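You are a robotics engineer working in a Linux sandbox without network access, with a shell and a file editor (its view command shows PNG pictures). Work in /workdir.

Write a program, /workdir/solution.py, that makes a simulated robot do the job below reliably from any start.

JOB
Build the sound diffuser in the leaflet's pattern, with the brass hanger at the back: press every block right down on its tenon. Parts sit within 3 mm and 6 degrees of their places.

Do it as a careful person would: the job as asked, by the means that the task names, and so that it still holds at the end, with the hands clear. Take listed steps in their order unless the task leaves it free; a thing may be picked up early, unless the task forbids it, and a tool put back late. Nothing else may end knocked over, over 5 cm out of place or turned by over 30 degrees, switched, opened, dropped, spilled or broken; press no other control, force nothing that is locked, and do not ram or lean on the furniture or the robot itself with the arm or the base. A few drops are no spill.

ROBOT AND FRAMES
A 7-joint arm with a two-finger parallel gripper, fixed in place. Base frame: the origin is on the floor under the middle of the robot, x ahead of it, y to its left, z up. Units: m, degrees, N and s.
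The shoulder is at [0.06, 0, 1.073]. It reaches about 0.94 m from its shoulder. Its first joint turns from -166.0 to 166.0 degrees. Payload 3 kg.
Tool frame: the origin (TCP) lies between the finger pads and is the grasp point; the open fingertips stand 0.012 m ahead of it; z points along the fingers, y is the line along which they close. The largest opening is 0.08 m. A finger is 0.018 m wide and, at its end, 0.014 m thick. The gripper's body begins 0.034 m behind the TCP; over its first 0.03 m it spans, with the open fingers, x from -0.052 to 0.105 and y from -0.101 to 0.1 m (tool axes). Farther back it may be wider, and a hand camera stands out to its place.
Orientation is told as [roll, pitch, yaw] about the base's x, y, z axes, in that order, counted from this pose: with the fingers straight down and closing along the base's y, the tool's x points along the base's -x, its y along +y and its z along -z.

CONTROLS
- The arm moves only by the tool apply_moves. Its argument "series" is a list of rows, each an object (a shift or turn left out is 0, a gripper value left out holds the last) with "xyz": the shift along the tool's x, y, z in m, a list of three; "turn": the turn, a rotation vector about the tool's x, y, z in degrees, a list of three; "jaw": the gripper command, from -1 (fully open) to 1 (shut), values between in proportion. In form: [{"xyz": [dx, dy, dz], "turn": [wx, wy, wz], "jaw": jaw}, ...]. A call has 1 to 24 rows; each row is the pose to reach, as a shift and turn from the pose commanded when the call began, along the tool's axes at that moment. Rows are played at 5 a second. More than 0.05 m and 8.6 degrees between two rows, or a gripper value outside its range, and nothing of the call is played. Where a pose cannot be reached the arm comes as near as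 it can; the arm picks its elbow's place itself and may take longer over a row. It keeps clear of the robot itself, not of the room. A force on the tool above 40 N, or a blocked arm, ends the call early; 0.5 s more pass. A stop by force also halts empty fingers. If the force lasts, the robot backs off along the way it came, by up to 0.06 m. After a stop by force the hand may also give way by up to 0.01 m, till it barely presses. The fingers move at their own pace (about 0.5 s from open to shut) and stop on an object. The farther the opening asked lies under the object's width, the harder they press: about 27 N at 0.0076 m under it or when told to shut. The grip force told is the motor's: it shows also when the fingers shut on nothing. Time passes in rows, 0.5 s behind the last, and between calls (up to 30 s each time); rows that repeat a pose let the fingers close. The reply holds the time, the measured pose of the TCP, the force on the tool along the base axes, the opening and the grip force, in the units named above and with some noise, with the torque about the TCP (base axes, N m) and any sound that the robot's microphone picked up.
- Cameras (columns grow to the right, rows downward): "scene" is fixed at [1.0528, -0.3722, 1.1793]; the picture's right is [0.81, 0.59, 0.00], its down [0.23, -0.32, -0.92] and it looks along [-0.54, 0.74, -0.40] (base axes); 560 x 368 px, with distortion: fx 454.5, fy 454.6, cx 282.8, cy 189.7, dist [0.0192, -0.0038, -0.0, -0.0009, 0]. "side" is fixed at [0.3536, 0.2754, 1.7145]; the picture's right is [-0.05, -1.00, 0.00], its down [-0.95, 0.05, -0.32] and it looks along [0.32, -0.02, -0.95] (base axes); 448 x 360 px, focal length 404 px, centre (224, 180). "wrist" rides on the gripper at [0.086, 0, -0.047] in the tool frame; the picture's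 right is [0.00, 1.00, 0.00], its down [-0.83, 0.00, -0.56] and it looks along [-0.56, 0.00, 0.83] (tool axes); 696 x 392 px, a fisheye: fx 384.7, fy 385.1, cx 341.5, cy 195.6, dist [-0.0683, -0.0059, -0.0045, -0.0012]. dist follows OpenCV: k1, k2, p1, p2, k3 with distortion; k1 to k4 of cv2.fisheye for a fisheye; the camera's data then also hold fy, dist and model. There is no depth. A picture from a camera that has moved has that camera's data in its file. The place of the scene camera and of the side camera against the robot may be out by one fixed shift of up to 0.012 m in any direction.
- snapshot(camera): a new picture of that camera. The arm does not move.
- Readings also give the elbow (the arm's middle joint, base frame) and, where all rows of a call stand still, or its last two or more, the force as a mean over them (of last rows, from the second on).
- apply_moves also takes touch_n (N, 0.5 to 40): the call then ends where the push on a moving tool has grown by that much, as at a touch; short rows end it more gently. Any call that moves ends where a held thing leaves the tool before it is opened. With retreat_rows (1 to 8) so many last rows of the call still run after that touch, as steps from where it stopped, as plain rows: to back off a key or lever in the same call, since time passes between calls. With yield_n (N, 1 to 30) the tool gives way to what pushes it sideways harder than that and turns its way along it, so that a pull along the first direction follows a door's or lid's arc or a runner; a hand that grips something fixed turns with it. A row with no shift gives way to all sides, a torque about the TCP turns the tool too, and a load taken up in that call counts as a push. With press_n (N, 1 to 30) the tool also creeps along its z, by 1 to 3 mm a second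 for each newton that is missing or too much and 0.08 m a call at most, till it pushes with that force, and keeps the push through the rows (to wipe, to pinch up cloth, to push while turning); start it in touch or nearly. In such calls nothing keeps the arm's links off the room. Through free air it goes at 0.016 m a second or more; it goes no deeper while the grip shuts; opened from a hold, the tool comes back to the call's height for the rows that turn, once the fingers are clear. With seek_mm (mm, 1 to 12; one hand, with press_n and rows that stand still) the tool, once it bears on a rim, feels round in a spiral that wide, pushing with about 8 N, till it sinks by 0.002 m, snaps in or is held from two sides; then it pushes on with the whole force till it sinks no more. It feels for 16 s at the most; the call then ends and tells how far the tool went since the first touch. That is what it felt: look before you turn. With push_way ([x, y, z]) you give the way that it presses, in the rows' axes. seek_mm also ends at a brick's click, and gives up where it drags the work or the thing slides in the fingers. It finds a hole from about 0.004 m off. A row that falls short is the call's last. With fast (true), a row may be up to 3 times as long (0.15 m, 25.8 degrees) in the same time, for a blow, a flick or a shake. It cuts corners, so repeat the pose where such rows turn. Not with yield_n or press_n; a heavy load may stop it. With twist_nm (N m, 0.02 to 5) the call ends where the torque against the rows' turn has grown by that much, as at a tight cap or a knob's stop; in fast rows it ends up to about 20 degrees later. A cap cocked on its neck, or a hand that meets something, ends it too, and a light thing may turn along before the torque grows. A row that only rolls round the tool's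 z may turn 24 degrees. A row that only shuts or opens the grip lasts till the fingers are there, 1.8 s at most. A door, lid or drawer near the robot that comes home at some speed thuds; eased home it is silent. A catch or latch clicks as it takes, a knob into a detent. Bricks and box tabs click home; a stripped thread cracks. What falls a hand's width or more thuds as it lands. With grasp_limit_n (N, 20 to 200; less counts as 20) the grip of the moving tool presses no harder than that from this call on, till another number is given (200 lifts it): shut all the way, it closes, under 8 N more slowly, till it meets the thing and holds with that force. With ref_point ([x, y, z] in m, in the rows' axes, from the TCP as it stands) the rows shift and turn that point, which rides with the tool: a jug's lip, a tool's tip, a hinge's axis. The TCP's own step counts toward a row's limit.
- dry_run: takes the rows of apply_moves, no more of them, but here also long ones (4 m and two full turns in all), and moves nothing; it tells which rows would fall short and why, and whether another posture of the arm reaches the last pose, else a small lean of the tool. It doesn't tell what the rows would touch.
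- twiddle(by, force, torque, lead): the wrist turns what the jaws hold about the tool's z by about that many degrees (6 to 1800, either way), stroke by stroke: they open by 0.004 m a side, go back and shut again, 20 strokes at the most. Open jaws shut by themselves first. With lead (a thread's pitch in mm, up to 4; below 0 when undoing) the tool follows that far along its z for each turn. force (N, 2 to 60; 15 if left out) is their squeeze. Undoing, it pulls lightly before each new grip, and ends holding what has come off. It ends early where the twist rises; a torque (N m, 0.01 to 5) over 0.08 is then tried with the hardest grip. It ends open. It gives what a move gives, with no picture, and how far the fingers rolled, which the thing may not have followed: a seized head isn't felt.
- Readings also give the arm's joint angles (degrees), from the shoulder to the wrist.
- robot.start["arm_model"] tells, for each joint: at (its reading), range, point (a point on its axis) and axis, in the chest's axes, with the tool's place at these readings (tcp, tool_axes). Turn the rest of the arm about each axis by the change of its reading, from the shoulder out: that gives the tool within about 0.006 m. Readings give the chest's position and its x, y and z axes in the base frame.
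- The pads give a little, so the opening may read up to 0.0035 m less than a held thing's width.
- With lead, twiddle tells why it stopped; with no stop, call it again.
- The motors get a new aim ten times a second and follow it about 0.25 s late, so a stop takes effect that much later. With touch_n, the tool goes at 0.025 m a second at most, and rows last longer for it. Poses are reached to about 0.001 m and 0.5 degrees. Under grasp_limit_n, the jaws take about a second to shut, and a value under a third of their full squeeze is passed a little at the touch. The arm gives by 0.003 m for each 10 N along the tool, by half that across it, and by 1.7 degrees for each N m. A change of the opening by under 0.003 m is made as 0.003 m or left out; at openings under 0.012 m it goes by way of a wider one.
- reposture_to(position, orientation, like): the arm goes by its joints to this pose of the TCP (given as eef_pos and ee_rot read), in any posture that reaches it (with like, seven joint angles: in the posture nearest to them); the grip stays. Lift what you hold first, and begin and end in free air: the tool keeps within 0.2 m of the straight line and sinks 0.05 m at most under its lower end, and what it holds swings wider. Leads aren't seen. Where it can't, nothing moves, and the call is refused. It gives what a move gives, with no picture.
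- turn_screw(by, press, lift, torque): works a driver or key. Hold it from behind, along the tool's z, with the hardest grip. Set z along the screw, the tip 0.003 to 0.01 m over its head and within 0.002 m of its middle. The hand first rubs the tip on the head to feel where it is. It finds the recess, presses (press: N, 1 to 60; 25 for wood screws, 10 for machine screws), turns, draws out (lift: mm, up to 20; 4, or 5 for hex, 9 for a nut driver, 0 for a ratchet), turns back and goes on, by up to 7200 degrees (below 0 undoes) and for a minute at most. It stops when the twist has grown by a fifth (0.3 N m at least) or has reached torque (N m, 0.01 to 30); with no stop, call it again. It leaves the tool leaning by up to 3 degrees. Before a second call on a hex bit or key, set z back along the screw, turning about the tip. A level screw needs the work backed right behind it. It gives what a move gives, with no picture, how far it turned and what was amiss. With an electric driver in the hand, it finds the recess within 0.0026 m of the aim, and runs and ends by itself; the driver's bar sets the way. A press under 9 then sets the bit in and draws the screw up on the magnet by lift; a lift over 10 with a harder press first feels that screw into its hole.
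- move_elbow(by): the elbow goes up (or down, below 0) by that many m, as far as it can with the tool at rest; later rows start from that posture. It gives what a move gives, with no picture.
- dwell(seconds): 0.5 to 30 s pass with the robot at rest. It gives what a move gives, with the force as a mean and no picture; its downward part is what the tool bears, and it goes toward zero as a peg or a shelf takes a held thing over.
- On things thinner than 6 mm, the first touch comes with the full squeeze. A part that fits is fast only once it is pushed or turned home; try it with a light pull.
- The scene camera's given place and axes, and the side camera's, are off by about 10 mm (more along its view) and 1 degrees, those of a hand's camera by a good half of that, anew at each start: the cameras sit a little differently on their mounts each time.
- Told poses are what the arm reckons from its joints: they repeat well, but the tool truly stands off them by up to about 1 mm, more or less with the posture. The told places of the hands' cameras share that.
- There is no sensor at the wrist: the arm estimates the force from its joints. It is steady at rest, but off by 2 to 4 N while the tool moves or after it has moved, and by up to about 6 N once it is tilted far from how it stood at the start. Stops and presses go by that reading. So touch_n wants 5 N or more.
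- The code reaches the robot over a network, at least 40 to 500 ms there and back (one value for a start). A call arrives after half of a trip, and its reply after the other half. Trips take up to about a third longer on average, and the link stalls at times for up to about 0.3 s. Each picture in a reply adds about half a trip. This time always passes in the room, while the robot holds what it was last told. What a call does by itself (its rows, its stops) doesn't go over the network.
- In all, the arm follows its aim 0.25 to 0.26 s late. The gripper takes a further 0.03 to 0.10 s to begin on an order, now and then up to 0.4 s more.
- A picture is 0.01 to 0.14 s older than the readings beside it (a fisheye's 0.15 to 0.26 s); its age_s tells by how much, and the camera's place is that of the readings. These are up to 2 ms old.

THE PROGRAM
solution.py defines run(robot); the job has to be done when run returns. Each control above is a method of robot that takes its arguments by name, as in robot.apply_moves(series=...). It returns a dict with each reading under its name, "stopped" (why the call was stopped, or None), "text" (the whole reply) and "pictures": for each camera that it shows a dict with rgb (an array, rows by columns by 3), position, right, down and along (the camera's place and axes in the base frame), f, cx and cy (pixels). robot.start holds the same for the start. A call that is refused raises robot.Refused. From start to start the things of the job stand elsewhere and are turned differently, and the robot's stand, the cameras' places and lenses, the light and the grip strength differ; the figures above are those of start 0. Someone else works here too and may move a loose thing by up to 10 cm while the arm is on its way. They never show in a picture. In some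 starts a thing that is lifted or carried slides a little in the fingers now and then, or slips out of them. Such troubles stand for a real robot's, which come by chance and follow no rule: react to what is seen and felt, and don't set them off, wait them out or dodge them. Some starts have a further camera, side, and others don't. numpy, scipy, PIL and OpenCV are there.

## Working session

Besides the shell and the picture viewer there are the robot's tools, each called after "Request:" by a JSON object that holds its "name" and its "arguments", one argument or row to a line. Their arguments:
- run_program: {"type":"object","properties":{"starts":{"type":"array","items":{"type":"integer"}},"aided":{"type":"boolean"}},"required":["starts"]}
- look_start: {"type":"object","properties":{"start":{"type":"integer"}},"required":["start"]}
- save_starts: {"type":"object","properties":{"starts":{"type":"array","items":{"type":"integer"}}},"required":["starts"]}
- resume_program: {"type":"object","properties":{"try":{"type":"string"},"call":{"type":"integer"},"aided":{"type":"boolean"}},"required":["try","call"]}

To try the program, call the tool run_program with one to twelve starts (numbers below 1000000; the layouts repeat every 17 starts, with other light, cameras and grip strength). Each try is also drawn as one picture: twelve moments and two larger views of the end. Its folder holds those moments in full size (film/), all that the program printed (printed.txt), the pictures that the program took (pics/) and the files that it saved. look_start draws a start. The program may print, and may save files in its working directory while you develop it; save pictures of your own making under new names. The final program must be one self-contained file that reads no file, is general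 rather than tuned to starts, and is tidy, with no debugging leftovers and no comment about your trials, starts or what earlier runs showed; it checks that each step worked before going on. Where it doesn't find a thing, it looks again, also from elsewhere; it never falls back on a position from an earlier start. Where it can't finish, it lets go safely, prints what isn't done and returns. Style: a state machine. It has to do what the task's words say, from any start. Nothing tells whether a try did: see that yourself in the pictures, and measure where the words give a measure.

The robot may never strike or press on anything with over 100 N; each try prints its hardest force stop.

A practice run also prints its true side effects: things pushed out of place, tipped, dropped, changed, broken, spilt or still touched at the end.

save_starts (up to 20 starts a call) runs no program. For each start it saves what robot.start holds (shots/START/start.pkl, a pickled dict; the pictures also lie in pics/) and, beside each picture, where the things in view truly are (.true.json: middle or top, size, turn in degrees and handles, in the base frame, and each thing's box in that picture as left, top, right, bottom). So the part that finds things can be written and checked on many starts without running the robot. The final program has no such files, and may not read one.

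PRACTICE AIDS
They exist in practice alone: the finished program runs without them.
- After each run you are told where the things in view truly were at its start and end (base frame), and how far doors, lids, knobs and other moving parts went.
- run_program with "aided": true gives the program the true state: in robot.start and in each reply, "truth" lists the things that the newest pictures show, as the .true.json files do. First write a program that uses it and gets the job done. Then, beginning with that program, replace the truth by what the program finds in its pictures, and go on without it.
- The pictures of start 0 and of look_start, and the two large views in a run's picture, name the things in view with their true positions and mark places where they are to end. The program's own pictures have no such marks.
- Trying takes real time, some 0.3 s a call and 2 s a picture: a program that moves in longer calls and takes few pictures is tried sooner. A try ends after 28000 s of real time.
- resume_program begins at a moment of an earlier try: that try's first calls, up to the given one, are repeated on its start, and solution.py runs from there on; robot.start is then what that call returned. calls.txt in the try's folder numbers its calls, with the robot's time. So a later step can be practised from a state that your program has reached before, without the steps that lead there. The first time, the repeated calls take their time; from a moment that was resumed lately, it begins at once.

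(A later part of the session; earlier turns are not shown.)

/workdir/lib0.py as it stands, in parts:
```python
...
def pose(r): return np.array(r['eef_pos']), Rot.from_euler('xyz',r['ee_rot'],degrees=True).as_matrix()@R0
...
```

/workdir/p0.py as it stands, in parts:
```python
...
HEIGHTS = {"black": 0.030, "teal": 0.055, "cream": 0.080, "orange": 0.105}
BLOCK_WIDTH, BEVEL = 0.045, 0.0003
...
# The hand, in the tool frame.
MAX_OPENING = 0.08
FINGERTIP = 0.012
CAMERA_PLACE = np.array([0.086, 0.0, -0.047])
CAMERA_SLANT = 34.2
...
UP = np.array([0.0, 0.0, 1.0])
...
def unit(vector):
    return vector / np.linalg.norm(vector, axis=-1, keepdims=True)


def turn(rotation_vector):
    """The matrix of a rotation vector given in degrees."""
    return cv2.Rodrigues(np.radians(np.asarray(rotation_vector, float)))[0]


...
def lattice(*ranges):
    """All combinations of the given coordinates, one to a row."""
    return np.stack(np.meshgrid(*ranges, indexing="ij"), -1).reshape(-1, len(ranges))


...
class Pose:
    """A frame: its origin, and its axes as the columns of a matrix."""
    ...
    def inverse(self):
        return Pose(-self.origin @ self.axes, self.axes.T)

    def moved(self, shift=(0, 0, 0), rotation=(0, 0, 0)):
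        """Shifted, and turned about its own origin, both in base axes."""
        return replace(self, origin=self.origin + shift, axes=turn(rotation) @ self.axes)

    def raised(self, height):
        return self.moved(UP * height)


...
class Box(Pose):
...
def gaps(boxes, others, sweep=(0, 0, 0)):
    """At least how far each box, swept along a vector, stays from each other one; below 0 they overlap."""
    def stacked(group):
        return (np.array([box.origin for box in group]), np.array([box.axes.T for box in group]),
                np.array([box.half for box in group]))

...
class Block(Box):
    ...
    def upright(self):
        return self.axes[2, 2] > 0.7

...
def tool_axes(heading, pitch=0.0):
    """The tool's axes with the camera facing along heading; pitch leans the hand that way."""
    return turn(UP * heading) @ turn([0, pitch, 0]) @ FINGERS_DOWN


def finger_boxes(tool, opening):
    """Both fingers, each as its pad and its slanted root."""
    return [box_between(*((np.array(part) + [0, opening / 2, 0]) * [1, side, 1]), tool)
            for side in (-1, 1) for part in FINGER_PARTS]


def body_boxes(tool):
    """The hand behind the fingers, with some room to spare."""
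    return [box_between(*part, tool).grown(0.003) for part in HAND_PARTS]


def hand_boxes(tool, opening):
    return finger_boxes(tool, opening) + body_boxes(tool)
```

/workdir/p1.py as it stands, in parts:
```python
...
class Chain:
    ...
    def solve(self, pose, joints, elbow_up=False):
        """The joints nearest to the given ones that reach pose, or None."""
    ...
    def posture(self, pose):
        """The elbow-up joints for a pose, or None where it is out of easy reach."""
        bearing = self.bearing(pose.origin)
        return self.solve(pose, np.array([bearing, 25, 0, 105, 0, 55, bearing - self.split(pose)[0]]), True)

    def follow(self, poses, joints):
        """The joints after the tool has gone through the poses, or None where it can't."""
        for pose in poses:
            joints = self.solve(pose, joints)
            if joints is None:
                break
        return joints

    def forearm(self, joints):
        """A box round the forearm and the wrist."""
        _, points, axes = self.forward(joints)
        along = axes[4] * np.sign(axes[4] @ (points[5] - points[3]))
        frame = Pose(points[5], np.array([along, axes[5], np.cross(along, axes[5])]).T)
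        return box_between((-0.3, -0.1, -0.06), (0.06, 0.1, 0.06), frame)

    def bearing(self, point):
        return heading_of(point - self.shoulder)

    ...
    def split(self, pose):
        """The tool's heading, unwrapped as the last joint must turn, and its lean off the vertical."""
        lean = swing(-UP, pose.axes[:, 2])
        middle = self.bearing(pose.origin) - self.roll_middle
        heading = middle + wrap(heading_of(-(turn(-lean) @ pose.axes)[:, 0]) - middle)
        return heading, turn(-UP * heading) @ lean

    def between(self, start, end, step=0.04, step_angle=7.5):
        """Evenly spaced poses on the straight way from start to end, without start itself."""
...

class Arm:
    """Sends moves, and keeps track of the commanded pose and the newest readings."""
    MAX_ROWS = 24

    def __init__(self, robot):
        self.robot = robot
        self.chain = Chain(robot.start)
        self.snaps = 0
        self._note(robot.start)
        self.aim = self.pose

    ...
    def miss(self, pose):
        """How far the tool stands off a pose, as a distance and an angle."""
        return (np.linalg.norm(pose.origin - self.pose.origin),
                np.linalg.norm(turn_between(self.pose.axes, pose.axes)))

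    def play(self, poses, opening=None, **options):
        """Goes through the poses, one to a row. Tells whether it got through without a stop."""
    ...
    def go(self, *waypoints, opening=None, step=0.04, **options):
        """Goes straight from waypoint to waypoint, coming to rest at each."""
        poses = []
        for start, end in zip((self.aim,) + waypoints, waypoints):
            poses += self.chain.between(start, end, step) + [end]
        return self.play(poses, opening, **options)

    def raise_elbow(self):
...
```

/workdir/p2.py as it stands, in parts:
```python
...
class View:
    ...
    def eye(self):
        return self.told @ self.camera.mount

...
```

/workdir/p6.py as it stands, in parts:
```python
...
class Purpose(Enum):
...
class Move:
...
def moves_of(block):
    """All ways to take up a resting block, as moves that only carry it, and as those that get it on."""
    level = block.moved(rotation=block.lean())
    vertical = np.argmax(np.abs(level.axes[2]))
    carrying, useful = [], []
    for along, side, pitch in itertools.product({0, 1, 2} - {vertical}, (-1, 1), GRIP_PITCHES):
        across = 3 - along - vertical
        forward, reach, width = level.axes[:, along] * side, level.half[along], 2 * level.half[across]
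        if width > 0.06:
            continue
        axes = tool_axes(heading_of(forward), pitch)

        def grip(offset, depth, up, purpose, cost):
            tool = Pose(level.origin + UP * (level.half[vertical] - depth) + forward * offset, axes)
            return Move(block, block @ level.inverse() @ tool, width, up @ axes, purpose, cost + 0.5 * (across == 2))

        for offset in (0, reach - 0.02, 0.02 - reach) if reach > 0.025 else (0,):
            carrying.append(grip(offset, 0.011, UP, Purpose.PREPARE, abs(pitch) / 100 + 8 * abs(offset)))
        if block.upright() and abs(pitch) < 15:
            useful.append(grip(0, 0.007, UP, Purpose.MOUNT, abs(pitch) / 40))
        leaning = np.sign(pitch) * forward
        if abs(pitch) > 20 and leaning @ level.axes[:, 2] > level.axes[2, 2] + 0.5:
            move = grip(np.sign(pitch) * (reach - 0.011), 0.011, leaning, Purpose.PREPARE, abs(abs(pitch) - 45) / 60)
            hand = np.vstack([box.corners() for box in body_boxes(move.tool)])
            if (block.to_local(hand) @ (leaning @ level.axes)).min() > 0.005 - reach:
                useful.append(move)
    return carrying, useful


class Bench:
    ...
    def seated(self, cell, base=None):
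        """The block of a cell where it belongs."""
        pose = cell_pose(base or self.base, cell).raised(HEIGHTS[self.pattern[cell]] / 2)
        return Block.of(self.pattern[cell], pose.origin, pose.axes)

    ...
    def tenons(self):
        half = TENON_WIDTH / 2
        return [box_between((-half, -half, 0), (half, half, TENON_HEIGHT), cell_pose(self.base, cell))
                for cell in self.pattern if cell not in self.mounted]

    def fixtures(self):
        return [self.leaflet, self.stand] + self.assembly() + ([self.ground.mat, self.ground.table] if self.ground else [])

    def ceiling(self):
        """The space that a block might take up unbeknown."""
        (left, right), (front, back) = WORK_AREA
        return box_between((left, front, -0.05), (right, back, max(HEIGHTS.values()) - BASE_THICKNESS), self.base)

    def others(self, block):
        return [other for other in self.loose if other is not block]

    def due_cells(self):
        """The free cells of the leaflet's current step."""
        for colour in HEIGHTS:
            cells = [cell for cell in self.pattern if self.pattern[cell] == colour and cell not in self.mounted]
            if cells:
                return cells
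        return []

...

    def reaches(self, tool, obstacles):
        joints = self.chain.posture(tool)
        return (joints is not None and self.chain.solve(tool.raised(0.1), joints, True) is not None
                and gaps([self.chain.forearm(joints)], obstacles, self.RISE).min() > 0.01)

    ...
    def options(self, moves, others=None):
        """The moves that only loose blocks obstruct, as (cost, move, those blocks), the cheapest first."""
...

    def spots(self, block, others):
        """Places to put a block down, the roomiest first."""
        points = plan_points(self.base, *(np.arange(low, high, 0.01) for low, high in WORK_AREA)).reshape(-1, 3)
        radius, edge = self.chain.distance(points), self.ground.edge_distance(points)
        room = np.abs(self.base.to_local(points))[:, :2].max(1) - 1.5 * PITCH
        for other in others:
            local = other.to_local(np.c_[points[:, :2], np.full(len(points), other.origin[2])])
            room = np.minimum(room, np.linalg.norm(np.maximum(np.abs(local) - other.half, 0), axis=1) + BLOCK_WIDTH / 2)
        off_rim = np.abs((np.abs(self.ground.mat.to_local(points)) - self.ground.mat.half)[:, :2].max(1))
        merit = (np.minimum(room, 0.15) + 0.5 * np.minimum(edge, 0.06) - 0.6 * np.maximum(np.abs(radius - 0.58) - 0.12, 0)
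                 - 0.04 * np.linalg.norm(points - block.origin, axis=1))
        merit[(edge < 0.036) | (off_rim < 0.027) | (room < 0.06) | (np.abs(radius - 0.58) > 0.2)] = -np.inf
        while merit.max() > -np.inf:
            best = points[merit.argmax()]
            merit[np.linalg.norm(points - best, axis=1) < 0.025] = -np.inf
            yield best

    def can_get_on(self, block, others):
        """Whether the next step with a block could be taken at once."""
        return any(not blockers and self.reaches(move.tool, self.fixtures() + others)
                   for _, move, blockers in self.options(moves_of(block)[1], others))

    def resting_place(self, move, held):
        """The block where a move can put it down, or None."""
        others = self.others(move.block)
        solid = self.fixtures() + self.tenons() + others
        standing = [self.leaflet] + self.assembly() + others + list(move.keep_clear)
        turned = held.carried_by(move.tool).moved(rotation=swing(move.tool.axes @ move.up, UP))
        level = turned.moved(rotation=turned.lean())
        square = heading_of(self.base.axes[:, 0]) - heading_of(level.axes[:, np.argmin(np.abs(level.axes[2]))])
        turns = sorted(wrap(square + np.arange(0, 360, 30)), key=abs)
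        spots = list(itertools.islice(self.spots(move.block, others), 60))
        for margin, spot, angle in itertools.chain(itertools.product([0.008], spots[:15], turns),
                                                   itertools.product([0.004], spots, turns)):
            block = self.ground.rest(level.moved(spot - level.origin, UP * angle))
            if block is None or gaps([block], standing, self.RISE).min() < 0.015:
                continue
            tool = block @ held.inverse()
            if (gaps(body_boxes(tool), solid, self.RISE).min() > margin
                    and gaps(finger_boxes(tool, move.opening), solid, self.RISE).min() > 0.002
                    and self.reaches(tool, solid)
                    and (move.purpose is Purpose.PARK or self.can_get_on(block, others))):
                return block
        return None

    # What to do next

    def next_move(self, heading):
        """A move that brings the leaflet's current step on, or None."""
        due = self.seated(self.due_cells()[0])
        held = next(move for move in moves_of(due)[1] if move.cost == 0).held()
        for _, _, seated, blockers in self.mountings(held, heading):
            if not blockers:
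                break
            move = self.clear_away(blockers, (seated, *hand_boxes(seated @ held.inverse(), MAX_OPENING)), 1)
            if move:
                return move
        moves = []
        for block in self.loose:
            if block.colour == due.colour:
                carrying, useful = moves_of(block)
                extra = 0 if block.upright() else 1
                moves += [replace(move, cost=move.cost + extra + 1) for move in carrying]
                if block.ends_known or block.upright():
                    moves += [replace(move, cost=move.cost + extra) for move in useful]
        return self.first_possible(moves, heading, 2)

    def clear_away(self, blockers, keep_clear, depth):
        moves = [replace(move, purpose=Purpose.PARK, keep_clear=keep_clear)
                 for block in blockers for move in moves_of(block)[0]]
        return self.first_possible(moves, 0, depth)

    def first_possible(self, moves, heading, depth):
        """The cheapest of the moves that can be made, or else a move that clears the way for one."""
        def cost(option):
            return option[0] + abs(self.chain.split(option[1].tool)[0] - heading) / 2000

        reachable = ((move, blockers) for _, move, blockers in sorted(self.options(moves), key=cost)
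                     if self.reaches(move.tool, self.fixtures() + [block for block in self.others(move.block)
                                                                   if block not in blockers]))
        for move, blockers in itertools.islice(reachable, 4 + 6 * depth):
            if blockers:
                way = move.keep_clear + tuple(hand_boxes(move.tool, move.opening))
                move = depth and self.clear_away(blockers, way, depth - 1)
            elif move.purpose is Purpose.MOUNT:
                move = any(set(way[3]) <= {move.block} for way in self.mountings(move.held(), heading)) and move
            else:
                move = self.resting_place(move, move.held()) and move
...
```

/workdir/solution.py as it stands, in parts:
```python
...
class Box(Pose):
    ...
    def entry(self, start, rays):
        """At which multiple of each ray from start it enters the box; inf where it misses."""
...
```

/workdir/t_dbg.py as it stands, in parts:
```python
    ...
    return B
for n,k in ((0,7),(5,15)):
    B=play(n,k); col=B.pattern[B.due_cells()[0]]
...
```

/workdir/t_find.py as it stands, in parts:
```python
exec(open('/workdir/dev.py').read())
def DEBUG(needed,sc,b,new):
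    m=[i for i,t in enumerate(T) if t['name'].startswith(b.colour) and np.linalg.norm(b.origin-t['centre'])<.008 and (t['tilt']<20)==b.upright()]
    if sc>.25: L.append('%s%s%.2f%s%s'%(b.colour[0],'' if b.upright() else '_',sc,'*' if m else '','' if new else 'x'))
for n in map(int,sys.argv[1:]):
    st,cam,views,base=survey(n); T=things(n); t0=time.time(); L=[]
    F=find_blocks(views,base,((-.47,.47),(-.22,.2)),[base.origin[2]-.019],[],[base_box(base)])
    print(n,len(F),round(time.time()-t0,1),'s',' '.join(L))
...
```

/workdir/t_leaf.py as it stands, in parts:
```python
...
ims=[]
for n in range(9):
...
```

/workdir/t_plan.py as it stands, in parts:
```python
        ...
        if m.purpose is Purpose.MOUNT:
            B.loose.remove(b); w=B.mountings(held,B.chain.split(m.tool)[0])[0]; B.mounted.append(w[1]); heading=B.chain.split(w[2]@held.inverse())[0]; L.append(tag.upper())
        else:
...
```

```bash
cd /workdir && python3 - <<'E'
s=open('/workdir/p6.py').read()
s=s.replace("(edge < 0.036) | (off_rim < 0.027)","(edge < 0.043) | (off_rim < 0.031)")
s=s.replace('''    def resting_place(self, move, held):''','''    def hemmed_in(self, block):
        """Whether the blocks that are mounted before this one would keep the hand from it."""
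        solid = self.fixtures() + [self.seated(cell) for cell, colour in self.pattern.items()
                                   if HEIGHTS[colour] <= HEIGHTS[block.colour]]
        return not any(gaps(hand_boxes(move.tool, move.opening), solid, self.RISE).min() > self.LEAST_GAP
                       and self.reaches(move.tool, solid) for move in moves_of(block)[0])

    def resting_place(self, move, held):''')
s=s.replace('''                    and self.reaches(tool, solid)
''','''                    and self.reaches(tool, solid) and not self.hemmed_in(block)
''')
s=s.replace('''        due = self.seated(self.due_cells()[0])
''','''        move = self.clear_away([block for block in self.loose if self.hemmed_in(block)], (), 2)
        if move:
            return move
        due = self.seated(self.due_cells()[0])
''')
s=s.replace('''    # What to do next
''','''    def clear_above(self, tool, boxes_at, obstacles):
        """The lowest pose straight above tool at which the boxes keep well clear of the obstacles."""
        while gaps(boxes_at(tool), obstacles).min() < 0.02:
            tool = tool.raised(0.01)
        return tool

    def route(self, start, end, joints, boxes_at, obstacles):
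        """The waypoints of the lowest clear way up, across and down, or None."""
        middle = self.chain.shoulder + 0.55 * unit(((start.origin + end.origin) / 2 - self.chain.shoulder) * [1, 1, 0])
        lowest = max(self.clear_above(pose, boxes_at, obstacles).origin[2] for pose in (start, end))
        detours = [[], [Pose(middle, tool_axes(self.chain.split(end)[0]))],
                   [Pose(middle, tool_axes(self.chain.split(pose)[0])) for pose in (start, end)]]
        for detour, level in itertools.product(detours, lowest + np.arange(0, 0.2, 0.02)):
            across = [pose.raised(level - pose.origin[2]) for pose in [start] + detour + [end]]
            if (all(gaps(boxes_at(pose), obstacles).min() > 0.016 for pose in self.chain.through(across, 0.025))
                    and self.chain.follow(self.chain.through([start] + across + [end]), joints) is not None):
                return across + [end]
        return None

    def viewpoint(self, target, heading, slant, distance, clear_of=()):
        """A pose from which the camera looks at target about as asked, past the given boxes; or None."""
        obstacles = self.fixtures() + [self.ceiling()]
        changes = lattice((0, 8, 16, -8, -16), (0, -0.04, 0.04), (0, 15, -15, 30, -30))
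        for more_slant, farther, turned in sorted(changes, key=lambda change: np.abs(change / [8, 0.04, 15]).sum()):
            axes = tool_axes(heading + turned, CAMERA_SLANT - 7 - slant - more_slant)
            back = turn(UP * (heading + turned)) @ turn([0, -slant - more_slant, 0]) @ UP * (distance + farther)
            tool = Pose(target + back - axes @ CAMERA_PLACE, axes)
            sight = [Box(target + 0.03 * unit(back), np.eye(3), np.full(3, 0.014))]
            if (gaps(hand_boxes(tool, MAX_OPENING), obstacles, self.RISE).min() > 0.02 and self.reaches(tool, obstacles)
                    and (not clear_of or gaps(sight, clear_of, back).min() > 0)):
                return tool
        return None

    # What to do next
''')
open('/workdir/p6.py','w').write(s)
s=open('/workdir/p0.py').read()
s=s.replace('''    def stacked(group):
''','''    if not boxes or not others:
        return np.ones((len(boxes) or 1, len(others) or 1))

    def stacked(group):
''') if 0 else s
open('/workdir/p0.py','w').write(s)
s=open('/workdir/p1.py').read()
s=s.replace('''

class Arm:''','''
    def through(self, waypoints, step=0.04):
        """The poses from the first waypoint on through the others, with a pause at each."""
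        poses = []
        for start, end in zip(waypoints, waypoints[1:]):
            if np.abs(start.origin - end.origin).max() > 1e-5 or np.abs(start.axes - end.axes).max() > 1e-4:
                poses += self.between(start, end, step) + [end]
        return poses or [waypoints[-1]]


class Arm:''')
s=s.replace('''        poses = []
        for start, end in zip((self.aim,) + waypoints, waypoints):
            poses += self.chain.between(start, end, step) + [end]
        return self.play(poses, opening, **options)
''','''        return self.play(self.chain.through((self.aim,) + waypoints, step), opening, **options)

    def trim(self, pose, tolerance=0.0003):
        """Corrects what is left of the way to a pose, by the measured one."""
        for _ in range(3):
            distance, angle = self.miss(pose)
            if distance < tolerance and angle < 0.3:
                break
            self.aim = self.pose
            self.go(pose)

    def set_jaws(self, opening):
        self.play([self.aim], opening)
''')
open('/workdir/p1.py','w').write(s)
E
export OMP_NUM_THREADS=1 OPENBLAS_NUM_THREADS=1; (python3 t_plan.py 0 1f 2f 3f 4 4f 6f > /tmp/a.txt 2>&1 &  python3 t_plan.py 5 5f 7 7f 8f > /tmp/b.txt 2>&1; wait); cat /tmp/a.txt /tmp/b.txt | sed -E 's/\([-0-9,]*\)//g'
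```

```text
0 8 4s worst 1s pa:o> B pa:o> pa:t> B pr:b+26> B+12 STUCK
1f 27 9s worst 1s B-13 pa:o> pa:t> B pa:o> pa:t> B-12 B-12 T T pa:o> pa:o_+12>_ T pr:t_+12>_ pr:t_-25> T C C C pr:c_>_ pr:c_+45> C O O O pr:o_+45> O
2f 28 8s worst 0s B-12 pa:t+25> B B pa:t> pa:o> B T T pr:t_+25>_ pr:t_+55> T pr:t_+12>_ pr:t_+55> T C C C pr:c_>_ pr:c_+45> C O O pr:o_+45> O pr:o_>_ pr:o_+25> O
3f 26 8s worst 1s pa:o> B pa:t> pa:o> B pa:t> pr:b-25> B pr:b-25> B T T pa:o> T pr:t_+12>_ pr:t_+55> T C C C C O O O pr:o_+45> O
4 26 7s worst 0s B B-11 pa:o> pa:t> B pa:o> B-12 T T pa:o> pr:t_+54> T pa:c> pr:t_+25>_ pr:t_+55> T-12 C C C+12 pr:c_+35>_ pr:c_+45> C O O O O+12
4f 26 7s worst 0s B B-11 pa:o> pa:t> B pa:o> B-12 T T pr:t_+27>_ pr:t_+55> T pa:c> pr:t_+25>_ pr:t_-25> T+12 C C C+12 pr:c_+35>_ pr:c_+45> C O O O O+12
6f 24 7s worst 0s B B B-12 pa:o> B pa:o> T pa:o> T pa:o> T pr:t_>_ pr:t_-25> T-12 C C C pr:c_>_ pr:c_+45> C O O O O
5 27 8s worst 0s pa:t_+35>_ B-12 B+12 pa:o> B pa:o> B+12 pa:o> T pr:t_>_ pr:t_-25> T pr:t_>_ pr:t_-25> T pa:o> pr:t_>_ pr:t_-25> T C C C C O O O O
5f 25 7s worst 0s pa:t_+35>_ B-12 B+12 pa:o> B pa:o> B+12 pa:o> T pr:t_+55> T pr:t_-25> T pa:o> pr:t_>_ pr:t_-25> T C C C C O O O O
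7 22 7s worst 0s B B B-11 pa:o> B T pa:o> T pa:o> T pr:t_-6>_ pr:t_-25> T C C C C O O O pr:o_+35> O
7f 21 5s worst 0s B B B-11 pa:o> B T pa:o> T pa:o> T pr:t_-29> T C C C C O O O pr:o_-25> O
8f 22 6s worst 0s B B-12 pa:t+25> B pa:o> B T T pr:t_+55> T pr:t_>_ pr:t_-25> T-12 C C C+12 C-12 O O O pr:o_+45> O
```

```bash
cd /workdir && cat > t_dbg2.py <<'E'
s=open('/workdir/t_dbg.py').read(); exec(s[:s.index('for n,k in')])
B=play(0,7)
b=[b for b in B.loose if b.colour=='black'][0]
for cost,m,bl in B.options(moves_of(b)[0]):
    if B.chain.posture(m.tool) is not None:
        print(cost,B.reaches(m.tool,B.fixtures()),B.reaches(m.tool,B.fixtures()+[x for x in B.others(b) if x not in bl]),B.chain.posture(m.tool),B.chain.solve(m.tool.raised(.1),B.chain.posture(m.tool),True))
        print(gaps([B.chain.forearm(B.chain.posture(m.tool))],B.fixtures()+B.loose,B.RISE))
        print(B.clear_away(bl,tuple(hand_boxes(m.tool,m.opening)),1))
E
python3 t_dbg2.py | sed 's/np.[a-z]*64//g' | cut -c1-300
```

```text
1.5342864612241733 True False [ 12.7502  78.1005  -0.0027  42.9848  22.8999  39.9334 -50.6407] [ 12.5848  63.8273  -0.0021  54.4489  21.7521  42.587  -49.2246]
[[0.0918 0.1961 0.0523 0.1415 0.0861 0.1229 0.0703 0.0783 0.0073 0.0813 0.1377 0.0819 0.1365 0.2228 0.1928 0.1943 0.2496 0.2482 0.0399 0.3387 0.1915]]
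Move(block=Block(origin=array([0.8292, 0.2676, 0.7758]), axes=array([[ 0.7548,  0.656 , -0.0048],
       [-0.656 ,  0.7548, -0.0011],
       [ 0.0029,  0.004 ,  1.    ]]), half=array([0.0225, 0.0225, 0.0275]), colour='teal', ends_known=True, setbacks=0), tool=Pose(origin=array([0.8291, 0.2676, 0.7923]), axes=array([[-0.7373,  0.656 ,  0.1616],
       [ 0.6419,  0.7548, -0.1354],
       [-0.2108,  0.004 , -0.9775]])), width=(0.045), up=array([-0.2079,  0.    , -0.9781]), purpose=<Purpose.PARK: 3>, cost=(0.12), keep_clear=(Box(origin=array([0.911 , 0.1888, 0.7672]), axes=array([[-0.6017, -0.7452,  0.2873],
       [-0.6725,  0.6668,  0.3211],
       [-0.4308,  0.    , -0.9024]]), half=array([0.0095, 0.0072, 0.012 ])), Box(origin=array([0.9103, 0.1802, 0.7816]), axes=array([[-0.6017, -0.7452,  0.2873],
       [-0.6725,  0.6668,  0.3211],
       [-0.4308,  0.    , -0.9024]]), half=array([0.0105, 0.0085, 0.006 ])), Box(origin=array([0.9105, 0.173 , 0.7924]), axes=array([[-0.6017, -0.7452,  0.2873],
       [-0.6725,  0.6668,  0.3211],
       [-0.4308,  0.    , -0.9024]]), half=array([0.0105, 0.0095, 0.008 ])), Box(origin=array([0.8577, 0.2365, 0.7672]), axes=array([[-0.6017, -0.7452,  0.2873],
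       [-0.6725,  0.6668,  0.3211],
       [-0.4308,  0.    , -0.9024]]), half=array([0.0095, 0.0072, 0.012 ])), Box(origin=array([0.8492, 0.2348, 0.7816]), axes=array([[-0.6017, -0.7452,  0.2873],
       [-0.6725,  0.6668,  0.3211],
       [-0.4308,  0.    , -0.9024]]), half=array([0.0105, 0.0085, 0.006 ])), Box(origin=array([0.842 , 0.2343, 0.7924]), axes=array([[-0.6017, -0.7452,  0.2873],
       [-0.6725,  0.6668,  0.3211],
       [-0.4308,  0.    , -0.9024]]), half=array([0.0105, 0.0095, 0.008 ])), Box(origin=array([0.8727, 0.1996, 0.8037]), axes=array([[-0.6017, -0.7452,  0.2873],
       [-0.6725,  0.6668,  0.3211],
       [-0.4308,  0.    , -0.9024]]), half=array([0.028 , 0.104 , 0.0095])), Box(origin=array([0.8625, 0.1882, 0.8357]), axes=array([[-0.6017, -0.7452,  0.2873],
       [-0.6725,  0.6668,  0.3211],
       [-0.4308,  0.    , -0.9024]]), half=array([0.037, 0.107, 0.032])), Box(origin=array([0.8896, 0.2185, 0.8446]), axes=array([[-0.6017, -0.7452,  0.2873],
       [-0.6725,  0.6668,  0.3211],
       [-0.4308,  0.    , -0.9024]]), half=array([0.0155, 0.02  , 0.0265])), Box(origin=array([0.8095, 0.1291, 0.7873]), axes=array([[-0.6017, -0.7452,  0.2873],
       [-0.6725,  0.6668,  0.3211],
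       [-0.4308,  0.    , -0.9024]]), half=array([0.0235, 0.019 , 0.0215])), Box(origin=array([0.8253, 0.1467, 0.8191]), axes=array([[-0.6017, -0.7452,  0.2873],
       [-0.6725,  0.6668,  0.3211],
       [-0.4308,  0.    , -0.9024]]), half=array([0.0305, 0.01  , 0.023 ])), Box(origin=array([0.8491, 0.1733, 0.8777]), axes=array([[-0.6017, -0.7452,  0.2873],
       [-0.6725,  0.6668,  0.3211],
       [-0.4308,  0.    , -0.9024]]), half=array([0.049 , 0.107 , 0.0255])), Box(origin=array([0.8261, 0.1476, 0.9499]), axes=array([[-0.6017, -0.7452,  0.2873],
       [-0.6725,  0.6668,  0.3211],
       [-0.4308,  0.    , -0.9024]]), half=array([0.053 , 0.053 , 0.0605]))))
```

```bash
cd /workdir && python3 - <<'E'
s=open('/workdir/p6.py').read()
a=s.index("    def reaches(self"); b=s.index("    def spots(self")
s=s[:a]+'''    def arm_boxes(self, tool, opening):
        """The hand and the forearm at a pose; None unless the arm reaches it, and comes from above."""
        joints = self.chain.posture(tool)
        if joints is None or self.chain.solve(tool.raised(0.1), joints, True) is None:
            return None
        return hand_boxes(tool, opening) + [self.chain.forearm(joints)]

    def obstruction(self, tool, opening, fixed, loose, load=()):
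        """The loose blocks in the arm's way down to a pose, and a cost; None if moving them won't do."""
        if gaps(hand_boxes(tool, opening), fixed, self.RISE).min() < self.LEAST_GAP:
            return None
        boxes = self.arm_boxes(tool, opening)
        if boxes is None or gaps(boxes[-1:], fixed, self.RISE).min() < self.LEAST_GAP:
            return None
        room = gaps(boxes + list(load), loose, self.RISE).min(0) if loose else np.zeros(0)
        blockers = [block for block, gap in zip(loose, room) if gap < self.LEAST_GAP]
        least = np.r_[room[room >= self.LEAST_GAP], gaps(boxes, fixed, self.RISE).min()].min()
        return blockers, 1.1 * len(blockers) + 0.4 * max(0.0, 1 - least / 0.008)

    def is_clear(self, tool, opening, obstacles):
        return self.obstruction(tool, opening, obstacles, []) is not None

    def turning(self, tool, heading):
        """A small cost for turning the hand to a pose from a heading, and for twisting the wrist."""
        own = self.chain.split(tool)[0]
        return (abs(own - heading) + abs(own - self.chain.bearing(tool.origin))) / 2000

    def options(self, moves, heading):
        """The moves that only loose blocks obstruct, as (cost, move, those blocks), the cheapest first."""
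        fixed, found = self.fixtures() + self.tenons(), []
        for move in moves:
            verdict = self.obstruction(move.tool, move.opening, fixed, self.others(move.block))
            if verdict:
                cost = move.cost + verdict[1] + 0.5 * move.block.setbacks + self.turning(move.tool, heading)
                found.append((cost, move, verdict[0]))
        return sorted(found, key=lambda entry: entry[0])

    def mountings(self, held, heading, loose):
        """The ways to mount a block held thus, as (cost, cell, seated block, blocks in the way)."""
        fixed, found = self.fixtures(), []
        for cell, quarter in itertools.product(self.due_cells(), (0, 90, 180, 270)):
            seated = self.seated(cell).moved(rotation=UP * quarter)
            tool = seated @ held.inverse()
            verdict = self.obstruction(tool, RELEASE_OPENING, fixed, loose, [seated])
            if verdict:
                found.append((verdict[1] + self.turning(tool, heading), cell, seated, verdict[0]))
        return sorted(found, key=lambda entry: entry[0])

'''+s[b:]
a=s.index("    def can_get_on("); b=s.index("    def resting_place(")
s=s[:a]+'''    def can_get_on(self, block, solid):
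        """Whether the next step with a block could be taken at once."""
        return any(self.is_clear(move.tool, move.opening, solid) for move in moves_of(block)[1])

    def hemmed_in(self, block):
        """Whether the blocks that are mounted before this one would keep the hand from it."""
        solid = self.fixtures() + [self.seated(cell) for cell, colour in self.pattern.items()
                                   if HEIGHTS[colour] <= HEIGHTS[block.colour]]
        return not any(self.is_clear(move.tool, move.opening, solid) for move in moves_of(block)[0])

'''+s[b:]
s=s.replace('''            if (gaps(body_boxes(tool), solid, self.RISE).min() > margin
                    and gaps(finger_boxes(tool, move.opening), solid, self.RISE).min() > 0.002
                    and self.reaches(tool, solid) and not self.hemmed_in(block)
                    and (move.purpose is Purpose.PARK or self.can_get_on(block, others))):
''','''            if (gaps(body_boxes(tool), solid, self.RISE).min() > margin and self.is_clear(tool, move.opening, solid)
                    and (move.purpose is Purpose.PARK or self.can_get_on(block, solid)) and not self.hemmed_in(block)):
''').replace("itertools.product([0.004], spots, turns)","itertools.product([0.0], spots, turns)")
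s=s.replace('''            if (gaps(hand_boxes(tool, MAX_OPENING), obstacles, self.RISE).min() > 0.02 and self.reaches(tool, obstacles)
''','''            if (self.is_clear(tool.raised(-0.02), MAX_OPENING, obstacles)
''')
a=s.index("    def next_move(")
s=s[:a]+'''    def next_move(self, heading):
        """A move that brings the leaflet's current step on, or None."""
        move = self.clear_away([block for block in self.loose if self.hemmed_in(block)], (), heading, 2)
        if move:
            return move
        due = self.seated(self.due_cells()[0])
        held = min(moves_of(due)[1], key=lambda move: move.cost).held()
        for _, _, seated, blockers in self.mountings(held, heading, self.loose):
            if not blockers:
                break
            move = self.clear_away(blockers, (seated, *hand_boxes(seated @ held.inverse(), MAX_OPENING)), heading, 1)
            if move:
                return move
        moves = []
        for block in self.loose:
            if block.colour == due.colour:
                carrying, useful = moves_of(block)
                extra = 0 if block.upright() else 1
                moves += [replace(move, cost=move.cost + extra + 1) for move in carrying]
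                if block.ends_known or block.upright():
                    moves += [replace(move, cost=move.cost + extra) for move in useful]
        return self.first_possible(moves, heading, 2)

    def clear_away(self, blockers, keep_clear, heading, depth):
        moves = [replace(move, purpose=Purpose.PARK, keep_clear=keep_clear)
                 for block in blockers for move in moves_of(block)[0]]
        return self.first_possible(moves, heading, depth)

    def first_possible(self, moves, heading, depth):
        """The cheapest of the moves that can be made, or else a move that clears the way for one."""
        for _, move, blockers in self.options(moves, heading)[:4 + 6 * depth]:
            if blockers:
                way = move.keep_clear + tuple(self.arm_boxes(move.tool, move.opening))
                move = depth and self.clear_away(blockers, way, heading, depth - 1)
            elif move.purpose is Purpose.MOUNT:
                ways = self.mountings(move.held(), heading, self.others(move.block))
                move = any(not blockers for *_, blockers in ways) and move
            else:
                move = self.resting_place(move, move.held()) and move
            if move:
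                return move
        return None
'''
s=s.replace('''            carrying.append(grip(offset, 0.011, UP, Purpose.PREPARE, abs(pitch) / 100 + 8 * abs(offset)))
''','''            move = grip(offset, 0.011, UP, Purpose.PREPARE, abs(pitch) / 100 + 8 * abs(offset))
            if abs(pitch) < 15 or gaps(body_boxes(move.tool), [block]).min() > 0:
                carrying.append(move)
''')
open('/workdir/p6.py','w').write(s)
s=open('/workdir/p0.py').read()
s=s.replace("MAX_OPENING = 0.08\n","MAX_OPENING = 0.08\nRELEASE_OPENING = BLOCK_WIDTH + 0.006\n")
open('/workdir/p0.py','w').write(s)
s=open('/workdir/t_plan.py').read()
s=s.replace("B.chain.split(m.tool)[0])[0]; B.mounted","B.chain.split(m.tool)[0],B.loose)[0]; B.mounted")
open('/workdir/t_plan.py','w').write(s)
E
export OMP_NUM_THREADS=1 OPENBLAS_NUM_THREADS=1; (python3 t_plan.py 0 1 2 3 > /tmp/a.txt 2>&1 &  python3 t_plan.py 5 6 4 > /tmp/b.txt 2>&1; wait); cat /tmp/a.txt /tmp/b.txt | sed -E 's/\([-0-9,]*\)//g'
```

```text
0 24 15s worst 1s pa:o> B pa:o> pa:t> B pr:b-26> B pa:t-12> pr:b-26> B T T pa:o> T pa:o> T C C C C O O O O
1 28 17s worst 1s B-13 pa:o> pa:t> B pa:o> pa:t> B-12 B+12 T T pa:o> pa:o_+12>_ T pr:t_+12>_ pr:t_-25> T C C C pr:c_>_ pr:c_-25> C O O O pr:o_>_ pr:o_+25> O
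2 27 15s worst 1s B-12 pa:t> B pa:o> B pa:t+25> B T T pr:t_-25> T pr:t_+12>_ pr:t_-25> T C C C pr:c_>_ pr:c_-25> C O O pr:o_>_ pr:o_+35> O pr:o_+45> O
3 26 16s worst 1s pa:o> B pa:o> pa:t> B pa:t> pr:b-25> B pr:b-25> B T T pa:o> T pr:t_+12>_ pr:t_-25> T C C C C O O O pr:o_+45> O
5 27 17s worst 1s pa:t_+35>_ B-12 B+12 pa:o> B pa:o> B+12 pa:o> T pr:t_>_ pr:t_-25> T pr:t_>_ pr:t_-25> T pa:o> pr:t_>_ pr:t_-25> T C C C C O O O O
6 23 13s worst 1s B B B-12 pa:o> B pa:o> T pa:o> T pa:o> T pr:t_>_ pr:t_-35> T C C C pr:c_-25> C O O O O
4 26 13s worst 1s B B-11 pa:t> B pa:o> B-12 T pa:o> T pa:o> pr:t_+54> T pa:c> pr:t_+25>_ pr:t_+55> T-12 C C C+12 pr:c_+35>_ pr:c_+45> C O O O O-12
```

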